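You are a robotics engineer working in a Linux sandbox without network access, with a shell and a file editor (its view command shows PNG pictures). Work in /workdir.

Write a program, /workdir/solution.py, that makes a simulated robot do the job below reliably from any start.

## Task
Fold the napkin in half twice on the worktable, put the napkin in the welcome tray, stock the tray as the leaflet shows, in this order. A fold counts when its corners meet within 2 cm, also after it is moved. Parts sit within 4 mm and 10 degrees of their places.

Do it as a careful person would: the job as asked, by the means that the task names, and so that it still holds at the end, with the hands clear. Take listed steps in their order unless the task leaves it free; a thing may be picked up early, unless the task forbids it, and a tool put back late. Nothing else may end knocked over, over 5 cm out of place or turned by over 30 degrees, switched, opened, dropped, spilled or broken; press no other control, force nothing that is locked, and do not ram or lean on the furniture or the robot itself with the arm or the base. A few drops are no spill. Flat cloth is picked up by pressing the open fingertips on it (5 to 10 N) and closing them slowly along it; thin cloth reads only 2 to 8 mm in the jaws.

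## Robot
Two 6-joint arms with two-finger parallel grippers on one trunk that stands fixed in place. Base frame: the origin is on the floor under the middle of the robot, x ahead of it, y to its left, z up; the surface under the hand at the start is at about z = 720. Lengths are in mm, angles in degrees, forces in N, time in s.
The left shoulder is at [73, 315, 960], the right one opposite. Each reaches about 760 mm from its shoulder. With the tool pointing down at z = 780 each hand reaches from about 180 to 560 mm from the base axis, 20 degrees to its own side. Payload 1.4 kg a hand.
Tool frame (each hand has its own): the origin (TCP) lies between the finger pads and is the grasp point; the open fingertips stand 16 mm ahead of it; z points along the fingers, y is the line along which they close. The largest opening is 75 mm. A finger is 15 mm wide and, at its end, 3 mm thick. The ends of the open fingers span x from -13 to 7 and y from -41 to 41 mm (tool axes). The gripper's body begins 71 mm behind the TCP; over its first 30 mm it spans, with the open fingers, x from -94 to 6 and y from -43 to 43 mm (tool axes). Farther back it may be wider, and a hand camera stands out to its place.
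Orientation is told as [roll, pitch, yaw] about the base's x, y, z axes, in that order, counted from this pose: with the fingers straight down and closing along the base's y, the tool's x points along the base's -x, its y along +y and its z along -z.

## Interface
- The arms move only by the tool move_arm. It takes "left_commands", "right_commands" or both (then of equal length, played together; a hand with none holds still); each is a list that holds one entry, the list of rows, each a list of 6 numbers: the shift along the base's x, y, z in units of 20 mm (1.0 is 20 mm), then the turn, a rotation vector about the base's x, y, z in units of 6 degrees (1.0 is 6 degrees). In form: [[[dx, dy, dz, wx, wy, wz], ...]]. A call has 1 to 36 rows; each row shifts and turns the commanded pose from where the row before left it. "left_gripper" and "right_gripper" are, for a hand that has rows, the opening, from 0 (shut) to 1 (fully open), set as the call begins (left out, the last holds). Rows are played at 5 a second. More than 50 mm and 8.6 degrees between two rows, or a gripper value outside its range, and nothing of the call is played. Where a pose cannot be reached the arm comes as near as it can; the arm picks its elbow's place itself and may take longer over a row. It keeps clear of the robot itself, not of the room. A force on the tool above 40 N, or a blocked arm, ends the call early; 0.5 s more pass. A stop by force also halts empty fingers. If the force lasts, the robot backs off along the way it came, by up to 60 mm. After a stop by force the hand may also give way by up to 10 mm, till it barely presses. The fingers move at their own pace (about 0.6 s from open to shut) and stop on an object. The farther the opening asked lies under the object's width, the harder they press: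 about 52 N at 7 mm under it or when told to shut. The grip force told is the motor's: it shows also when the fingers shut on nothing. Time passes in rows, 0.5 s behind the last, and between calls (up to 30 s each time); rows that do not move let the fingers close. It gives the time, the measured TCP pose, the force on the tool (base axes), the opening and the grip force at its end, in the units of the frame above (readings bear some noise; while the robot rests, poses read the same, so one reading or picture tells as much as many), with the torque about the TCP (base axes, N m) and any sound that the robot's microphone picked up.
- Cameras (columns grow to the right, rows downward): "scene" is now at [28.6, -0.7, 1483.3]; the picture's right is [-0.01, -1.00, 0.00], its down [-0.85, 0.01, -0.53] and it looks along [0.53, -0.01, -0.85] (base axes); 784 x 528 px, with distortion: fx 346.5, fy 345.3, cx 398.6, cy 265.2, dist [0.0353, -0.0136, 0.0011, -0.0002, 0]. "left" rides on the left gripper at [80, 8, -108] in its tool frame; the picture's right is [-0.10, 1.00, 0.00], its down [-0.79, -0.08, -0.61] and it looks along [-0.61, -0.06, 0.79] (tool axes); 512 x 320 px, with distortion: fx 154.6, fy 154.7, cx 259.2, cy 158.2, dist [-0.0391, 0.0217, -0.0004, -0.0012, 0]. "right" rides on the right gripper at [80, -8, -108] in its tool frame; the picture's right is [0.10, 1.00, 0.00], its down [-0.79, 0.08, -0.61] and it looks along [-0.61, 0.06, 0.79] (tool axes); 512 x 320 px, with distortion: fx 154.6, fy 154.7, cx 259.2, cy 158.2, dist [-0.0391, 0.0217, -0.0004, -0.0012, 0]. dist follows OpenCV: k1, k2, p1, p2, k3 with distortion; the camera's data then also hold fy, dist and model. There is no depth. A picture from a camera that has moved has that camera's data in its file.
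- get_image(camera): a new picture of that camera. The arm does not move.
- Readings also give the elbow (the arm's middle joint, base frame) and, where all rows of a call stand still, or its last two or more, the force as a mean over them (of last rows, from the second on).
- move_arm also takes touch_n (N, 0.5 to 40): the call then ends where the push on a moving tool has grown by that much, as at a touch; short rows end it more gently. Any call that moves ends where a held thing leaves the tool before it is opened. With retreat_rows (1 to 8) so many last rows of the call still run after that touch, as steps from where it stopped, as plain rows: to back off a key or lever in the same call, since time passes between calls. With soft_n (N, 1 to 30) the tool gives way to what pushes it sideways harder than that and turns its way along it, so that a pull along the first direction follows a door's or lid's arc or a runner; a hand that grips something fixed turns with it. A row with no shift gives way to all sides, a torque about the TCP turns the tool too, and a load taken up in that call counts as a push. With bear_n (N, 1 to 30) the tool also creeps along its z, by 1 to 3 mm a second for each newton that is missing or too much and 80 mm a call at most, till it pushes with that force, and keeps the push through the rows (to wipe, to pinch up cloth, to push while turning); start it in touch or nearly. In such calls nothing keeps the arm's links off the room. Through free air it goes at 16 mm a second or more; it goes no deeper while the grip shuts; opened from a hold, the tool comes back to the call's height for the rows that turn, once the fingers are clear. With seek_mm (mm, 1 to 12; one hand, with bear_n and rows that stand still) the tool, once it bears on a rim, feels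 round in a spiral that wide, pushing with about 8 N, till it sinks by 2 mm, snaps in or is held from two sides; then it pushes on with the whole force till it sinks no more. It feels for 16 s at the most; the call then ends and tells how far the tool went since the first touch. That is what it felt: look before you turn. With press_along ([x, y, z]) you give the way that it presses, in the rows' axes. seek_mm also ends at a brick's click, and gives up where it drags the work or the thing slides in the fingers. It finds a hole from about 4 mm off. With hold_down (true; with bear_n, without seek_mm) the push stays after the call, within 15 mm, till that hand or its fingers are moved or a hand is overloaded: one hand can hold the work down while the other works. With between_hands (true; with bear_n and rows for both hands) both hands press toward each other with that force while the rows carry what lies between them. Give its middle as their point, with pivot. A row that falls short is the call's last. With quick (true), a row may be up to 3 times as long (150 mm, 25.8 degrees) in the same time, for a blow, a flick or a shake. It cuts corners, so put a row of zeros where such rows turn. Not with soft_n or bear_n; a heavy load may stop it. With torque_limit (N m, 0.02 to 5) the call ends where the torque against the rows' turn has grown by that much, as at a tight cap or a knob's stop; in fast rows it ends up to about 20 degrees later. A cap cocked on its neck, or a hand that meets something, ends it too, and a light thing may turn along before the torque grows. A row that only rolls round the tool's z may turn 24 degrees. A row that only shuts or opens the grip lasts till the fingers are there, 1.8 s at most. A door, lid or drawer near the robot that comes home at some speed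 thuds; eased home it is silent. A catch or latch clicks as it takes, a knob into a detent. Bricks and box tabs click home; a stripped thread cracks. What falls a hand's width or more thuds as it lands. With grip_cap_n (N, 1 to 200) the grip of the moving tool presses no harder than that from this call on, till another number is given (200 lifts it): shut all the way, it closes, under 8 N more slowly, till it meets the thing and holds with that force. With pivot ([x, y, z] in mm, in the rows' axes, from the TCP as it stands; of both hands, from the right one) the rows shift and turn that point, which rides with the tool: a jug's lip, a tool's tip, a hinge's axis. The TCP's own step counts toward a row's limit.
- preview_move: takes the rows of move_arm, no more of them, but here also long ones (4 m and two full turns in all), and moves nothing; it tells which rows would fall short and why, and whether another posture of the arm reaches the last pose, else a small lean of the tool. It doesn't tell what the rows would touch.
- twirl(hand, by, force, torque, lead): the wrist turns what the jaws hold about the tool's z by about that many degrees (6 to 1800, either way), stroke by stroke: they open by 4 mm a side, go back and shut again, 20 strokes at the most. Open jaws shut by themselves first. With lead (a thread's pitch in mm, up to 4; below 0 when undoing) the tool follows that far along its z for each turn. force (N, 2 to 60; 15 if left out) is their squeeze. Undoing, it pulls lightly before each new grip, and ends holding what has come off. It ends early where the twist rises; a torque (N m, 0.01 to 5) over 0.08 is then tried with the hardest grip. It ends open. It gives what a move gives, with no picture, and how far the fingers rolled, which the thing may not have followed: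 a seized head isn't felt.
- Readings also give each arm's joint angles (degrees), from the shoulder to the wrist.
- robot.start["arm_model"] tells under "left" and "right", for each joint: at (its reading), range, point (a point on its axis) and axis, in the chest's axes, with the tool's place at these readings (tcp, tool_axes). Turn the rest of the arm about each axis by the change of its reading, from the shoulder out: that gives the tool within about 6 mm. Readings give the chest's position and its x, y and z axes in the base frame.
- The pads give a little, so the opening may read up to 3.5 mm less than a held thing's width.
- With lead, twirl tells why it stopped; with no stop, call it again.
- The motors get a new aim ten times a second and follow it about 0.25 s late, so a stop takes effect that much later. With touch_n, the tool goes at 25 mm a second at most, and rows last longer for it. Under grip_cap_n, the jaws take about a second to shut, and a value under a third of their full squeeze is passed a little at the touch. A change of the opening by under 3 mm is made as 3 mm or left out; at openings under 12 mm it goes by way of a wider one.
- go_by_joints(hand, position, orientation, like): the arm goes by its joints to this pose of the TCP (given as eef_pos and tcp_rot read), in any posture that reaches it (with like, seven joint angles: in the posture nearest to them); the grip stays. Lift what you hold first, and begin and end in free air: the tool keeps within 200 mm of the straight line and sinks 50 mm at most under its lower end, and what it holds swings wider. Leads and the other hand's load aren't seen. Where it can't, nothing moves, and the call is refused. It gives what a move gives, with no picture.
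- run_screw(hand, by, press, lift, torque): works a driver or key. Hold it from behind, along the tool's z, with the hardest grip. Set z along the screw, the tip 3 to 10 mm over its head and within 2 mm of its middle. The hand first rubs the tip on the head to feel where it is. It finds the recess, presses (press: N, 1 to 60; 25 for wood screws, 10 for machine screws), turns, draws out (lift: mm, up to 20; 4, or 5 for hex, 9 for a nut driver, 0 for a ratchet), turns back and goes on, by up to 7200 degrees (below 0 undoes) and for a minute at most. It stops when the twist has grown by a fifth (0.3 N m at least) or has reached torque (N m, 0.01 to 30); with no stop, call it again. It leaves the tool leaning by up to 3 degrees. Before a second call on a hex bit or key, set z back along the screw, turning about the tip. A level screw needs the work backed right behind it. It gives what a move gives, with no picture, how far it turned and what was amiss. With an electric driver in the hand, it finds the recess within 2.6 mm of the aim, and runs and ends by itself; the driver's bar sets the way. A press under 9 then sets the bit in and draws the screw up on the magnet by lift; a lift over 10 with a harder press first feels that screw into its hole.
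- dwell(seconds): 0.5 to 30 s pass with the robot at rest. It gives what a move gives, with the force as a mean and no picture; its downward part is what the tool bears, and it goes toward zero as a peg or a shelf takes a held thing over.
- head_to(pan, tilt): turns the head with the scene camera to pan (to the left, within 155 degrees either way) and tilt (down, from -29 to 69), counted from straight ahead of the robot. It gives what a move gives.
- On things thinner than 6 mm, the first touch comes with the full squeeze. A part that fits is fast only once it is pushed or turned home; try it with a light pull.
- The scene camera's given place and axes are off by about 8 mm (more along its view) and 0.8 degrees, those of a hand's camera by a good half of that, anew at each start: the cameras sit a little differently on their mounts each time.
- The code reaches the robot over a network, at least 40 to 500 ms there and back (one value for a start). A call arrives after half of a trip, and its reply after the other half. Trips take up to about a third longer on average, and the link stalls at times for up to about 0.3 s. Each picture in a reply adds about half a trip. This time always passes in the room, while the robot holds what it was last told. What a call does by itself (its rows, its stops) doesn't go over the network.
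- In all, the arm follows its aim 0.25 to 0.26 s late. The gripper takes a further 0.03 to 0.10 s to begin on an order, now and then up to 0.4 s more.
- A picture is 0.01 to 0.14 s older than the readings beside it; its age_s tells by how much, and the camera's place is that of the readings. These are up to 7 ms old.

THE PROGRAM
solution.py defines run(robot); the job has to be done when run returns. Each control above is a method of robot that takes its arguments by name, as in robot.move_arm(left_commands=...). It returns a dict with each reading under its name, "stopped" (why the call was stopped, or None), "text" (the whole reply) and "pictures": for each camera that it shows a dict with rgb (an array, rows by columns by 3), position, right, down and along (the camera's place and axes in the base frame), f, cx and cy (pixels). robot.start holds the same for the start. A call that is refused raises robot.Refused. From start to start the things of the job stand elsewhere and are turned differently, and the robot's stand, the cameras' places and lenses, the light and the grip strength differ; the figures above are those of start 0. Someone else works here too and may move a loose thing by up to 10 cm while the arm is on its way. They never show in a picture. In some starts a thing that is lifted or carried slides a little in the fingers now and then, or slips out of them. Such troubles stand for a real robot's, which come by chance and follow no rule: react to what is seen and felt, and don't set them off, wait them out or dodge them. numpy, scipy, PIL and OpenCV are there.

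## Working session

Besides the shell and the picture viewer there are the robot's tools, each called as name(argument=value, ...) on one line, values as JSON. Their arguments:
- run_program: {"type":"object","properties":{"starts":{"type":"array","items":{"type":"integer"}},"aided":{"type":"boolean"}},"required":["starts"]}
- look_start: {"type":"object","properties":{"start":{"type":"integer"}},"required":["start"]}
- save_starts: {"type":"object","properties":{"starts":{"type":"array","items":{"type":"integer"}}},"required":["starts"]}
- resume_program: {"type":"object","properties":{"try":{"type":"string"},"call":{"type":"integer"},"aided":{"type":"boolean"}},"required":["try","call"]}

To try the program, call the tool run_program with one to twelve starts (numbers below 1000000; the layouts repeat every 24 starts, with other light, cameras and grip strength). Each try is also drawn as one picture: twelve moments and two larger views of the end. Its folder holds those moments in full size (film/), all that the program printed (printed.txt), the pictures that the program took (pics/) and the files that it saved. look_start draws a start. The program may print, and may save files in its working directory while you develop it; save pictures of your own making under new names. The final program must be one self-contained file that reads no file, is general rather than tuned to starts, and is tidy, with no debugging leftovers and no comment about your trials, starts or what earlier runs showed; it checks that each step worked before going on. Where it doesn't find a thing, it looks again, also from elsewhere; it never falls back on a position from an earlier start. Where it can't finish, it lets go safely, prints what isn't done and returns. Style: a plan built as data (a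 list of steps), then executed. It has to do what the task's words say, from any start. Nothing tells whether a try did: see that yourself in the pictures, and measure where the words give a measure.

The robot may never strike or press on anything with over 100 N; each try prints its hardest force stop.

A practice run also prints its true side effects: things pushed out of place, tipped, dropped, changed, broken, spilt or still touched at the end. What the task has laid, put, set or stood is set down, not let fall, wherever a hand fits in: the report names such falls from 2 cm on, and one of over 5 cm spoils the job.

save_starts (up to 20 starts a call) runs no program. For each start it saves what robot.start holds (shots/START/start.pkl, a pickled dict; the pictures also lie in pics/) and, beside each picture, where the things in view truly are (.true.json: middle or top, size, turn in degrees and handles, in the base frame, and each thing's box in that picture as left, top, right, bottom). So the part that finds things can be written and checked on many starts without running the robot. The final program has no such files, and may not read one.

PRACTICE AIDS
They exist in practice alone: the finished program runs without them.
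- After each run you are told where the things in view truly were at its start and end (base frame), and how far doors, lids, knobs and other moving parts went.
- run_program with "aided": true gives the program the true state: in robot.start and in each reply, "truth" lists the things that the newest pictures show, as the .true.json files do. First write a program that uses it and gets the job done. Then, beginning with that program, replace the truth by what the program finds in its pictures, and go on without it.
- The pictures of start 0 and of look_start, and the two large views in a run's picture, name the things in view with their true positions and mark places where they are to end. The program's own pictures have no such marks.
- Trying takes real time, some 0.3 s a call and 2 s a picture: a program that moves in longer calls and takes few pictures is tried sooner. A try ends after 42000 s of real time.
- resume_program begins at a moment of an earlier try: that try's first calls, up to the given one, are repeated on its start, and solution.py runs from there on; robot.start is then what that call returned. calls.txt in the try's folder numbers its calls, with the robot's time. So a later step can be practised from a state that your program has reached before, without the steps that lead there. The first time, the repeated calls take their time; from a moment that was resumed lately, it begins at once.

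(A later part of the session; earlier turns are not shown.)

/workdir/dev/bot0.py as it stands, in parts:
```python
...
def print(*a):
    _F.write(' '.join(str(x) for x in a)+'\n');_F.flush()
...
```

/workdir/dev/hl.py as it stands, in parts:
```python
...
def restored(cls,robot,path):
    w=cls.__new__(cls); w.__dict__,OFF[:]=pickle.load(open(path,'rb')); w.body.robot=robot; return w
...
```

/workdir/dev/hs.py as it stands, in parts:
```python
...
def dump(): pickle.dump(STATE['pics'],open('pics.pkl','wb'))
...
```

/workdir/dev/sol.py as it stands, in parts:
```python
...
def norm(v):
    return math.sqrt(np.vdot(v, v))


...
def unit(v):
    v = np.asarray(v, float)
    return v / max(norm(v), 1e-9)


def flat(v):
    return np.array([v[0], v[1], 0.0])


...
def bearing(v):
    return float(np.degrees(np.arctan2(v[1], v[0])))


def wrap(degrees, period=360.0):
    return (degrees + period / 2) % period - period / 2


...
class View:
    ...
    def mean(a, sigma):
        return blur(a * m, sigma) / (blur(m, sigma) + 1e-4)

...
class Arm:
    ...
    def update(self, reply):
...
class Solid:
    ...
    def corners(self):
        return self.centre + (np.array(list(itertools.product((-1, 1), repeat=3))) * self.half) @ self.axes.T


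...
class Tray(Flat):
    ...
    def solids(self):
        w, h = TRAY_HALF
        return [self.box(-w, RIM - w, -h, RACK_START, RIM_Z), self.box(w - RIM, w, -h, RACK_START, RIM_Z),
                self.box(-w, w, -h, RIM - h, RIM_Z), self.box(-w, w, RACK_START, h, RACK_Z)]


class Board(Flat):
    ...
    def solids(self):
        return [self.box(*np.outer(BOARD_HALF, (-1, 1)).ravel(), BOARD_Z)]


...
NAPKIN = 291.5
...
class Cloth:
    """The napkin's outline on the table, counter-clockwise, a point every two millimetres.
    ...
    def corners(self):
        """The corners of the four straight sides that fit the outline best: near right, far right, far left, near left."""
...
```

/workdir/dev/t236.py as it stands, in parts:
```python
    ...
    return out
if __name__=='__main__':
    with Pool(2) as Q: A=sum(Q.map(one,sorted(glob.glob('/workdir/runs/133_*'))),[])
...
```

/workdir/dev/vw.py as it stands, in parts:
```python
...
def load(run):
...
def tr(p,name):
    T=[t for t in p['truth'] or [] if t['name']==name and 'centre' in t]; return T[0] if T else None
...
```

View /workdir/dev/a.png

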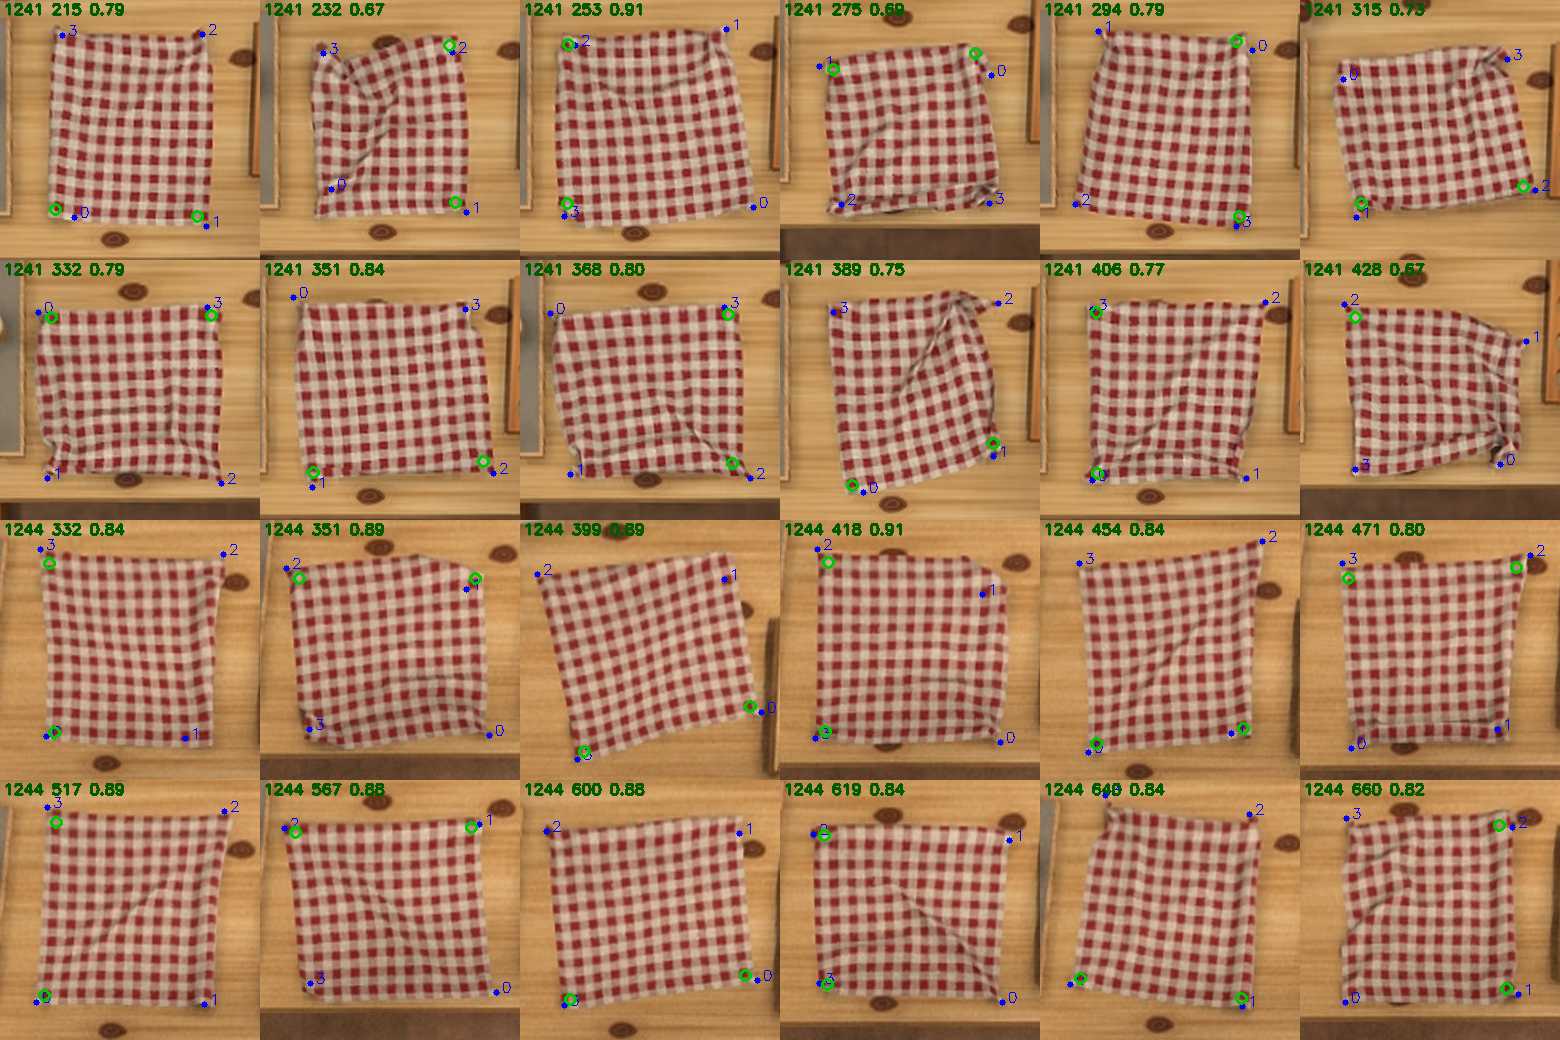

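View /workdir/dev/b.png

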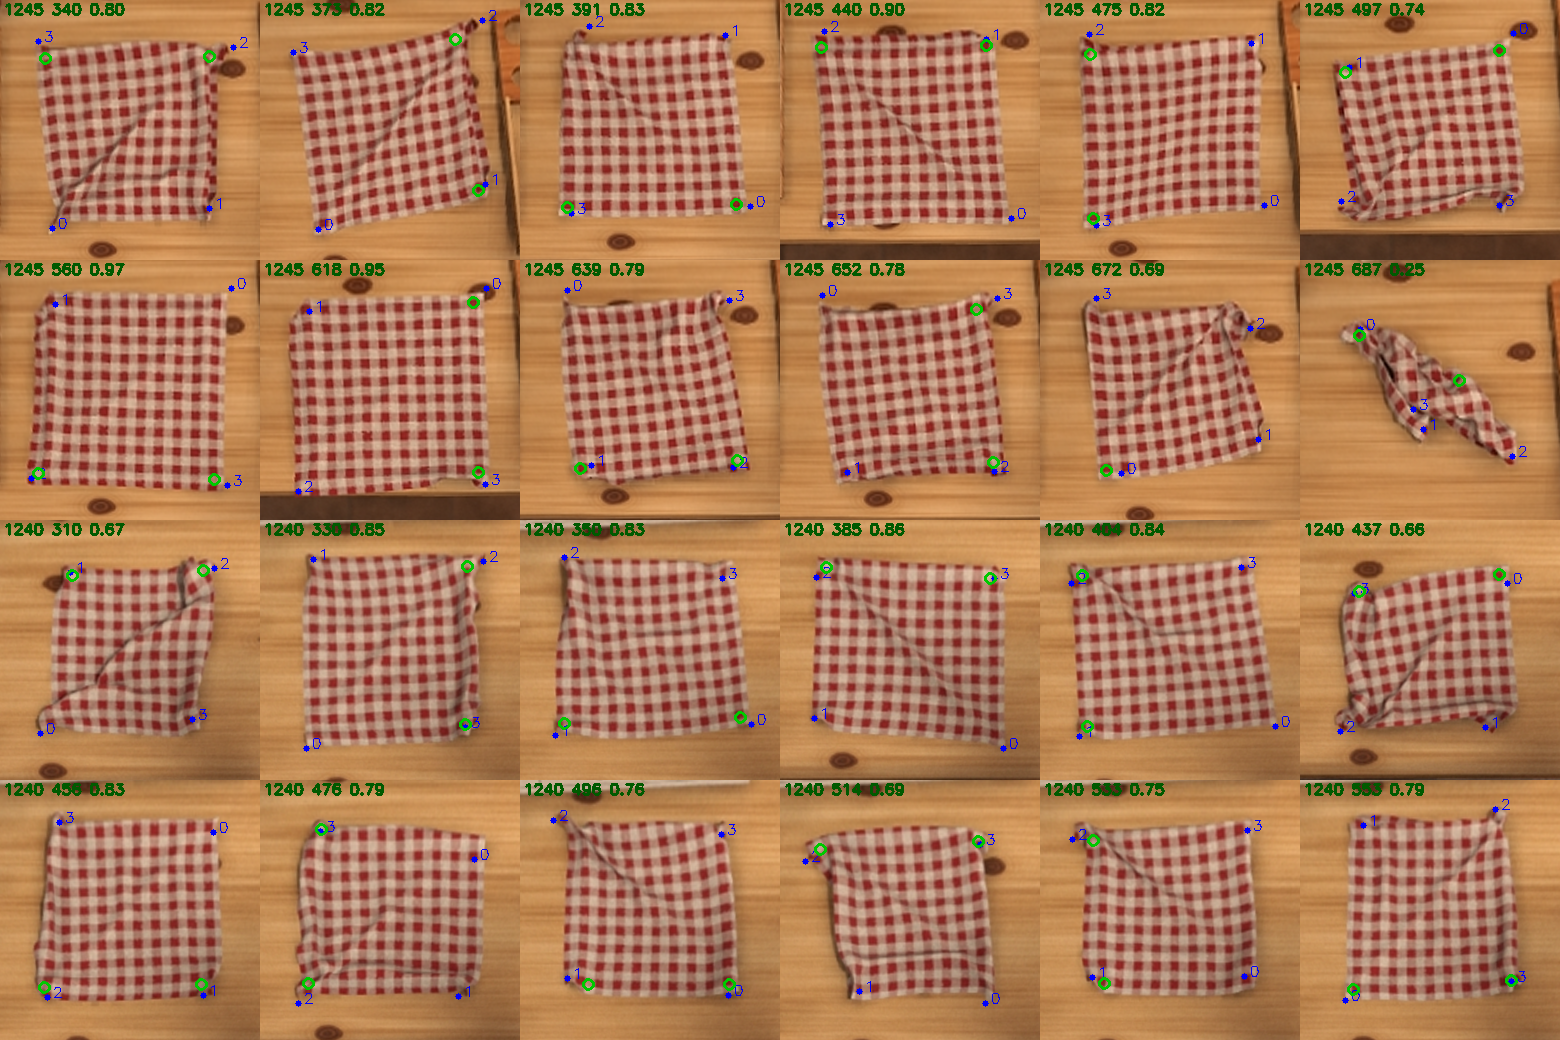

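```bash
cd /workdir/dev; cat > t239.py <<'EOF'
"""all spreading lays -> /tmp/lays.pkl"""
from vw import *
import hl,os
from multiprocessing import Pool
def one(r):
    out=[]
    try: P=load(r)
    except Exception: return out
    S=[p for p in P if p['tag']=='scene' and p.get('cloth') is not None and tr(p,'napkin') and 'own_corners' in tr(p,'napkin') and p.get('tray')]
    O=[flat(p['tray'].centre-tr(p,'welcome tray')['centre']) for p in S if tr(p,'welcome tray')]
    if not O: return out
    off=np.median(O,0); T=[t for p in S for t in p['truth'] if t['name']=='worktable' and 'top' in t]; near=T[0]['top'][0]-395
    def st(p):
        c=p['cloth']; c=Cloth(**{k:getattr(c,k,None) for k in('outline','weave','points','redness')})
        return dict(n=p['n'],cloth=c,area=c.area/NAPKIN**2,C=np.array(tr(p,'napkin')['own_corners'])+off,grips=p.get('grips'))
    def islay(p): return p.get('pinches') and getattr(p['pinches'][0],'slide',None) is None and p['pinches'][0].opening>25
    for i,p in enumerate(S[:-1]):
        if not islay(p) or getattr(p['pinches'][0],'exact',0) or p.get('layers')!=1 or p.get('what')=='spread' and p.get('ok',True): continue
        j=i+1
        while j+1<len(S) and not islay(S[j]) and not S[j].get('what'): j+=1
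        out.append(dict(r=r,near=near,pre=st(p),post=st(S[i+1]),fin=st(S[j]),pin=[(k.point,k.yaw,k.lean,k.opening) for k in p['pinches']]))
    return out
if __name__=='__main__':
    with Pool(2) as Q: A=sum(Q.map(one,[os.path.basename(d) for n in sys.argv[1:] for d in glob.glob(f'/workdir/runs/{n}_*')]),[])
    pickle.dump(A,open('/tmp/lays.pkl','wb')); print(len(A))
EOF
time python t239.py 114 122 127 128 130 131 132 133
cat > t240.py <<'EOF'
from vw import *
import hl,collections
A=pickle.load(open('/tmp/lays.pkl','rb'))
def insets(s):
    K=s['cloth'].corners(); out=[]
    for c in s['C']:
        k=np.linalg.norm(K-c,axis=1).argmin(); out.append(max((c-K[k])@unit(K[k-1]-K[k]),(c-K[k])@unit(K[(k+1)%4]-K[k])))
    return np.array(out)
R=[]
for a in A:
    if len(a['pin'])!=2 or a['pre']['area']<.7 or not a['post']['grips'] or len(a['post']['grips'])<2: continue
    if norm(a['pre']['C']-a['post']['C'])<8: continue
    h=[np.linalg.norm(a['pre']['C']-p[0],axis=1).argmin() for p in a['pin']]; t=[k for k in range(4) if k not in h]
    if h[0]==h[1]: continue
    side=int(np.sign((np.mean(a['post']['grips'],0)-a['post']['cloth'].middle)[0])); I,J=insets(a['pre']),insets(a['post'])
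    spin=abs(wrap(bearing(a['pin'][0][0]-a['pin'][1][0])-90)); a.update(h=h,t=t,side=side,I=I,J=J,spin=spin,mode='edge' if side>0 and a['near']>245 else 'away' if side>0 else 'toward',span=norm(np.subtract(*a['post']['grips'])),inner=min(p[3] for p in a['pin'])<50,d=[norm(flat(a['pre']['C'][k]-p[0])) for k,p in zip(h,a['pin'])]); R.append(a)
def show(name,key):
    G=collections.defaultdict(list)
    for a in R: G[key(a)].append(a)
    print(name)
    for k in sorted(G):
        g=G[k]; print('  ',k,len(g),f"pre {np.mean([a['pre']['area'] for a in g]):.2f} post {np.mean([a['post']['area'] for a in g]):.2f} fin>.95 {np.mean([a['fin']['area']>.95 for a in g]):.2f} span {np.mean([a['span'] for a in g]):.0f}")
if __name__=='__main__':
    show('mode,spin',lambda a:(a['mode'],bool(a['spin']>45),a['inner']))
    show('held tucked, trailing tucked,mode',lambda a:(int(a['I'][a['h']].max()>13),int(a['I'][a['t']].max()>13),a['mode'] if not a['inner'] else 'inner'))
    G=collections.defaultdict(list)
    for a in R:
        for k in range(4):
            if not a['inner']: G[(a['mode'],'held' if k in a['h'] else 'trail',int(a['I'][k]>13))].append(a['J'][k]>13)
    for k in sorted(G): print(k,len(G[k]),round(np.mean(G[k]),2))
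    show('span',lambda a:int(a['span']//10*10))
EOF
python t240.py
```

```text
796
mode,spin
   ('away', False, False) 8 pre 0.87 post 0.90 fin>.95 0.62 span 248
   ('away', True, False) 4 pre 0.79 post 0.80 fin>.95 0.00 span 222
   ('edge', False, False) 139 pre 0.87 post 0.88 fin>.95 0.35 span 238
   ('edge', True, False) 44 pre 0.83 post 0.81 fin>.95 0.27 span 245
   ('toward', False, False) 161 pre 0.85 post 0.84 fin>.95 0.30 span 237
   ('toward', True, False) 50 pre 0.86 post 0.80 fin>.95 0.20 span 227
held tucked, trailing tucked,mode
   (0, 0, 'away') 2 pre 0.90 post 0.95 fin>.95 1.00 span 262
   (0, 0, 'edge') 47 pre 0.92 post 0.90 fin>.95 0.60 span 250
   (0, 0, 'toward') 47 pre 0.92 post 0.86 fin>.95 0.32 span 242
   (0, 1, 'away') 1 pre 0.88 post 0.84 fin>.95 0.00 span 257
   (0, 1, 'edge') 36 pre 0.85 post 0.85 fin>.95 0.33 span 257
   (0, 1, 'toward') 87 pre 0.86 post 0.86 fin>.95 0.37 span 245
   (1, 0, 'away') 3 pre 0.89 post 0.91 fin>.95 0.67 span 239
   (1, 0, 'edge') 47 pre 0.88 post 0.87 fin>.95 0.26 span 239
   (1, 0, 'toward') 16 pre 0.86 post 0.77 fin>.95 0.06 span 224
   (1, 1, 'away') 6 pre 0.80 post 0.82 fin>.95 0.17 span 230
   (1, 1, 'edge') 53 pre 0.79 post 0.83 fin>.95 0.17 span 221
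   (1, 1, 'toward') 61 pre 0.80 post 0.77 fin>.95 0.16 span 219
('away', 'held', 0) 13 0.15
('away', 'held', 1) 11 0.73
('away', 'trail', 0) 13 0.08
('away', 'trail', 1) 11 0.55
('edge', 'held', 0) 241 0.13
('edge', 'held', 1) 125 0.75
('edge', 'trail', 0) 256 0.11
('edge', 'trail', 1) 110 0.46
('toward', 'held', 0) 332 0.21
('toward', 'held', 1) 90 0.58
('toward', 'trail', 0) 235 0.29
('toward', 'trail', 1) 187 0.67
span
   150 2 pre 0.81 post 0.73 fin>.95 0.00 span 154
   160 2 pre 0.80 post 0.75 fin>.95 0.00 span 166
   170 4 pre 0.78 post 0.76 fin>.95 0.00 span 176
   180 8 pre 0.75 post 0.76 fin>.95 0.00 span 185
   190 12 pre 0.77 post 0.74 fin>.95 0.00 span 197
   200 27 pre 0.79 post 0.76 fin>.95 0.07 span 205
   210 36 pre 0.83 post 0.79 fin>.95 0.06 span 215
   220 36 pre 0.84 post 0.81 fin>.95 0.11 span 225
   230 53 pre 0.86 post 0.86 fin>.95 0.28 span 235
   240 96 pre 0.86 post 0.87 fin>.95 0.38 span 245
   250 75 pre 0.88 post 0.89 fin>.95 0.49 span 254
   260 48 pre 0.92 post 0.91 fin>.95 0.54 span 264
   270 5 pre 0.93 post 0.79 fin>.95 0.40 span 273
   290 1 pre 0.82 post 0.24 fin>.95 0.00 span 295
   380 1 pre 0.91 post 0.20 fin>.95 0.00 span 382
real	0m2.357s
user	0m1.577s
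sys	0m2.055s
```

```bash
cd /workdir/dev; cat > t241.py <<'EOF'
from t240 import *
def hem(s):
    """T[k,j]: inset of true corner k from the outline side that belongs to hem (k,j)"""
    K=s['cloth'].corners(); m=[np.linalg.norm(K-c,axis=1).argmin() for c in s['C']]; T=np.full((4,4),np.nan)
    if len(set(m))<4: return T
    for k in range(4):
        for j in((k+1)%4,(k-1)%4):
            n=np.cross(Z,unit(K[m[j]]-K[m[k]])); n*=np.sign(n@(K.mean(0)-K[m[k]])); T[k,j]=(s['C'][k]-K[m[k]])@n
    return T
for a in R: a['T'],a['U'],a['V']=hem(a['pre']),hem(a['post']),hem(a['fin'])
if __name__=='__main__':
  G=collections.defaultdict(list)
  for a in R:
    if np.isnan(a['T'][0,1]+a['U'][0,1]): continue
    for k in range(4):
        for j in((k+1)%4,(k-1)%4):
            role={(1,1):'heldhem',(1,0):'side@held',(0,1):'side@trail',(0,0):'trailhem'}[k in a['h'],j in a['h']]
            G[(role,'toward' if a['side']<0 else 'edge',int(a['spin']>45),int(a['T'][k,j]>11))].append(a['U'][k,j]>11)
  for k in sorted(G):
    if not k[-1]: k1=k[:-1]+(1,); print(k[:-1],'new',len(G[k]),round(np.mean(G[k]),2),'stay',len(G[k1]),round(np.mean(G[k1]),2))
  cnt=collections.Counter()
  for a in A: cnt[a['r']]+=1; a['age']=cnt[a['r']]
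  show('age',lambda a:min(a['age']//4*4,24))
  show('near',lambda a:(a['near'],a['mode']))
  show('run',lambda a:(a['r'][:3],a['side']))
  G=collections.defaultdict(list)
  for a in R: G[int(a['r'].split('start')[1])%24].append(a['fin']['area']>.95)
  print({k:f'{sum(v)}/{len(v)}' for k,v in sorted(G.items())})
EOF
python t241.py
```

```text
('heldhem', 'edge', 0) new 198 0.03 stay 94 0.61
('heldhem', 'edge', 1) new 68 0.12 stay 24 0.75
('heldhem', 'toward', 0) new 285 0.06 stay 35 0.34
('heldhem', 'toward', 1) new 90 0.27 stay 10 0.5
('side@held', 'edge', 0) new 218 0.1 stay 74 0.82
('side@held', 'edge', 1) new 71 0.15 stay 21 0.62
('side@held', 'toward', 0) new 264 0.08 stay 56 0.59
('side@held', 'toward', 1) new 80 0.4 stay 20 0.65
('side@trail', 'edge', 0) new 231 0.06 stay 61 0.51
('side@trail', 'edge', 1) new 62 0.16 stay 30 0.5
('side@trail', 'toward', 0) new 205 0.12 stay 115 0.63
('side@trail', 'toward', 1) new 71 0.08 stay 29 0.55
('trailhem', 'edge', 0) new 254 0.06 stay 38 0.34
('trailhem', 'edge', 1) new 58 0.16 stay 34 0.35
('trailhem', 'toward', 0) new 202 0.28 stay 118 0.56
('trailhem', 'toward', 1) new 68 0.32 stay 32 0.62
age
   0 58 pre 0.85 post 0.90 fin>.95 0.72 span 253
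   4 110 pre 0.87 post 0.86 fin>.95 0.32 span 240
   8 65 pre 0.87 post 0.85 fin>.95 0.32 span 239
   12 46 pre 0.86 post 0.83 fin>.95 0.17 span 234
   16 35 pre 0.84 post 0.81 fin>.95 0.14 span 230
   20 24 pre 0.83 post 0.81 fin>.95 0.17 span 228
   24 68 pre 0.84 post 0.82 fin>.95 0.13 span 227
near
   (215.0, 'away') 12 pre 0.85 post 0.87 fin>.95 0.42 span 240
   (215.0, 'toward') 12 pre 0.84 post 0.74 fin>.95 0.25 span 232
   (265.0, 'edge') 100 pre 0.85 post 0.86 fin>.95 0.31 span 240
   (265.0, 'toward') 91 pre 0.86 post 0.82 fin>.95 0.24 span 230
   (315.0, 'edge') 83 pre 0.86 post 0.87 fin>.95 0.36 span 240
   (315.0, 'toward') 108 pre 0.86 post 0.85 fin>.95 0.31 span 239
run
   ('114', -1) 87 pre 0.86 post 0.82 fin>.95 0.22 span 232
   ('114', 1) 82 pre 0.87 post 0.88 fin>.95 0.30 span 238
   ('122', -1) 19 pre 0.84 post 0.84 fin>.95 0.47 span 237
   ('122', 1) 13 pre 0.85 post 0.86 fin>.95 0.23 span 231
   ('127', -1) 5 pre 0.82 post 0.83 fin>.95 0.60 span 239
   ('127', 1) 5 pre 0.92 post 0.92 fin>.95 0.80 span 257
   ('128', -1) 6 pre 0.82 post 0.92 fin>.95 0.67 span 252
   ('128', 1) 4 pre 0.92 post 0.75 fin>.95 0.50 span 264
   ('130', -1) 13 pre 0.86 post 0.85 fin>.95 0.15 span 243
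   ('130', 1) 10 pre 0.87 post 0.89 fin>.95 0.40 span 238
   ('131', -1) 11 pre 0.86 post 0.86 fin>.95 0.45 span 239
   ('131', 1) 10 pre 0.84 post 0.81 fin>.95 0.20 span 260
   ('132', -1) 9 pre 0.90 post 0.91 fin>.95 0.67 span 248
   ('132', 1) 8 pre 0.92 post 0.94 fin>.95 0.75 span 255
   ('133', -1) 61 pre 0.85 post 0.80 fin>.95 0.16 span 232
   ('133', 1) 63 pre 0.83 post 0.85 fin>.95 0.32 span 236
{0: '3/4', 1: '11/28', 2: '6/15', 3: '6/21', 4: '6/12', 5: '2/2', 6: '3/20', 7: '4/9', 8: '4/19', 9: '5/9', 10: '11/46', 12: '8/12', 13: '8/10', 14: '4/4', 15: '6/11', 16: '4/20', 17: '4/52', 18: '4/8', 19: '8/27', 20: '0/19', 21: '7/41', 22: '6/11', 23: '4/6'}
```

```bash
cd /workdir/dev; cat > t242.py <<'EOF'
from t241 import *
G=collections.defaultdict(list)
for a in R:
    if np.isnan(a['T'][0,1]+a['U'][0,1]): continue
    K=a['pre']['cloth'].corners(); a['dev']=[]
    for i,(k,p) in enumerate(zip(a['h'],a['pin'])):
        c=K[np.linalg.norm(K-p[0],axis=1).argmin()]; o=a['pin'][1-i][0]; dev=wrap(p[1]-bearing(K.mean(0)-c),180)*np.sign(np.cross(K.mean(0)-c,o-c)[2]); a['dev'].append(dev)
        other=a['h'][1-i]; tr_=[j for j in((k+1)%4,(k-1)%4) if j!=other][0]
        if abs(other-k)==2 or np.nanmax(a['T'][k])>11: continue
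        res=(a['U'][k,other]>11,a['U'][k,tr_]>11)
        G['dev',a['side'],int(np.clip(np.round(dev/25),-2,2))].append(res); G['lean',a['side'],int(np.round(p[2]/15))].append(res); G['inset',0,int(np.clip(a['d'][i]//7,1,5))].append(res)
for k in sorted(G): print(k,len(G[k]),np.mean(G[k],0).round(2))
def held(a): return sum(any(norm(flat(p[0]-g))<80 for g in a['pre']['grips'] or []) for p in a['pin'])
show('held',lambda a:(a['side'],held(a),int(a['pre']['area']>.92)))
for a in R:
    if a['r'].endswith(('1244','1241')) and 'dev' in a and a['pre']['n']<480: print(a['r'][-4:],a['pre']['n'],a['mode'],round(a['spin']),[round(p[1]) for p in a['pin']],[p[2] for p in a['pin']],np.round(a['dev']),round(a['span']),a['I'].round(),a['h'],a['J'].round())
w=hl.restored(Job,None,glob.glob('/workdir/runs/133_start1244/spread_*.pkl')[0]); print([((s.corners()-np.r_[w.table.low[0],w.lane[1] if hasattr(w,'lane') else 0,720]).round().tolist()) for s in w.leaflet.solids()])
EOF
python t242.py 2>&1 | sed 's/np.int64//g' | cut -c1-420
```

```text
('dev', -1, -2) 9 [0.1 0.8]
('dev', -1, -1) 21 [0.  0.6]
('dev', -1, 0) 255 [0.1 0.1]
('dev', -1, 1) 20 [0.2 0.2]
('dev', -1, 2) 12 [0.5 0.1]
('dev', 1, -2) 9 [0.  0.2]
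('dev', 1, -1) 54 [0.  0.1]
('dev', 1, 0) 163 [0.1 0.1]
('dev', 1, 1) 5 [0. 0.]
('dev', 1, 2) 1 [0. 0.]
('inset', 0, 1) 26 [0.2 0.2]
('inset', 0, 2) 295 [0.1 0.1]
('inset', 0, 3) 209 [0.1 0.1]
('inset', 0, 4) 14 [0.1 0.2]
('inset', 0, 5) 5 [0.2 0.2]
('lean', -1, 0) 213 [0.1 0.1]
('lean', -1, 1) 42 [0.1 0.1]
('lean', -1, 2) 52 [0.2 0.4]
('lean', -1, 3) 10 [0.5 0.5]
('lean', 1, 0) 55 [0. 0.]
('lean', 1, 1) 80 [0.1 0.1]
('lean', 1, 2) 73 [0.  0.1]
('lean', 1, 3) 24 [0.  0.2]
held
   (-1, 0, 0) 112 pre 0.81 post 0.81 fin>.95 0.26 span 232
   (-1, 0, 1) 45 pre 0.96 post 0.89 fin>.95 0.40 span 251
   (-1, 1, 0) 37 pre 0.83 post 0.79 fin>.95 0.16 span 224
   (-1, 1, 1) 17 pre 0.95 post 0.83 fin>.95 0.29 span 235
   (1, 0, 0) 93 pre 0.82 post 0.87 fin>.95 0.25 span 232
   (1, 0, 1) 49 pre 0.95 post 0.91 fin>.95 0.61 span 253
   (1, 1, 0) 44 pre 0.81 post 0.80 fin>.95 0.20 span 241
   (1, 1, 1) 5 pre 0.93 post 0.89 fin>.95 0.60 span 255
   (1, 2, 0) 3 pre 0.81 post 0.83 fin>.95 0.00 span 226
   (1, 2, 1) 1 pre 0.97 post 0.96 fin>.95 1.00 span 236
1241 99 edge 84 [-33, 48] [25, 15] [ 3. -4.] 254 [-1. 10. 62.  2.] [(1), (0)] [-12.   3.   5.  19.]
1241 120 toward 3 [-45, 51] [0, 15] [2. 5.] 222 [-12.   3.   5.  19.] [(2), (3)] [74.  4. -9. 30.]
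1241 137 edge 89 [-53, 35] [20, 15] [-9. 12.] 208 [74.  4. -9. 30.] [(0), (3)] [72.  5.  4. 28.]
1241 158 edge 76 [-72, 54] [30, 15] [-34.   3.] 204 [72.  5.  4. 28.] [(3), (2)] [63.  4. -6. 14.]
1241 195 edge 2 [41, -4] [5, 35] [ -6. -38.] 212 [30. 12. -2. 25.] [(3), (2)] [40.  3. 13. 13.]
1241 215 toward 3 [-40, 44] [0, 15] [-3.  5.] 206 [40.  3. 13. 13.] [(0), (1)] [44.  3. 29. 20.]
1241 253 toward 90 [40, 103] [10, 35] [  7. -36.] 214 [ 7.  1. 28. 20.] [(2), (3)] [51. 13. 18. 18.]
1241 294 edge 89 [-31, 49] [25, 15] [ 10. -10.] 249 [18. -1.  8. 24.] [(0), (3)] [27.  8.  6. 29.]
1241 315 toward 6 [-26, 52] [0, 0] [-16.  -6.] 230 [27.  8.  6. 29.] [(1), (2)] [11.  5. -7. 19.]
1241 332 edge 1 [35, -25] [0, 25] [-15. -21.] 243 [11.  5. -7. 19.] [(0), (3)] [ 4. 17.  3. 11.]
1241 351 toward 4 [-34, 49] [0, 0] [-11.  -3.] 243 [ 4. 17.  3. 11.] [(1), (2)] [  9.   8. -12.  21.]
1241 368 edge 89 [-47, 48] [20, 15] [-2.  2.] 213 [  9.   8. -12.  21.] [(3), (2)] [32. 12. 20. 11.]
1241 389 toward 17 [-35, 70] [0, 15] [ 3. 17.] 210 [32. 12. 20. 11.] [(0), (1)] [ 6.  0. -1.  9.]
1241 406 toward 90 [33, 116] [10, 30] [ 10. -24.] 213 [ 6.  0. -1.  9.] [(3), (0)] [31. 19.  5. 16.]
1244 274 edge 8 [5, -56] [35, 10] [-36.   9.] 250 [13. 48.  9.  4.] [(2), (1)] [28. 23.  8.  2.]
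1244 295 edge 94 [-43, 39] [30, 40] [-4.  9.] 253 [28. 23.  8.  2.] [(3), (2)] [ 8. 28.  1.  2.]
1244 332 toward 88 [-13, -27] [40, 30] [56. 15.] 249 [ 4. 37. -4. -4.] [(3), (0)] [-2. 52.  8. 25.]
1244 351 edge 0 [32, -54] [30, 10] [-18.  10.] 255 [-2. 52.  8. 25.] [(2), (1)] [ 1. 38. -5.  8.]
1244 399 toward 15 [-34, 59] [0, 0] [ 1. -1.] 261 [-2. 47. -4. -1.] [(3), (0)] [ 5. 48.  2.  5.]
1244 418 edge 89 [-48, 53] [15, 40] [ -3. -10.] 251 [ 5. 48.  2.  5.] [(3), (2)] [ 3. 30. -6.  0.]
1244 454 toward 6 [-42, 52] [0, 15] [4. 9.] 221 [-1. 27. -5. -1.] [(0), (1)] [-2. 13. -4.  5.]
1244 471 edge 4 [12, -47] [35, 20] [-35.   1.] 249 [-2. 13. -4.  5.] [(3), (2)] [  4.  13. -11.   6.]
[[[443.0, 134.0, -16.0], [409.0, 130.0, 4.0], [591.0, 155.0, 241.0], [556.0, 150.0, 261.0], [500.0, -282.0, -16.0], [466.0, -286.0, 4.0], [647.0, -262.0, 241.0], [613.0, -266.0, 261.0]]]
```

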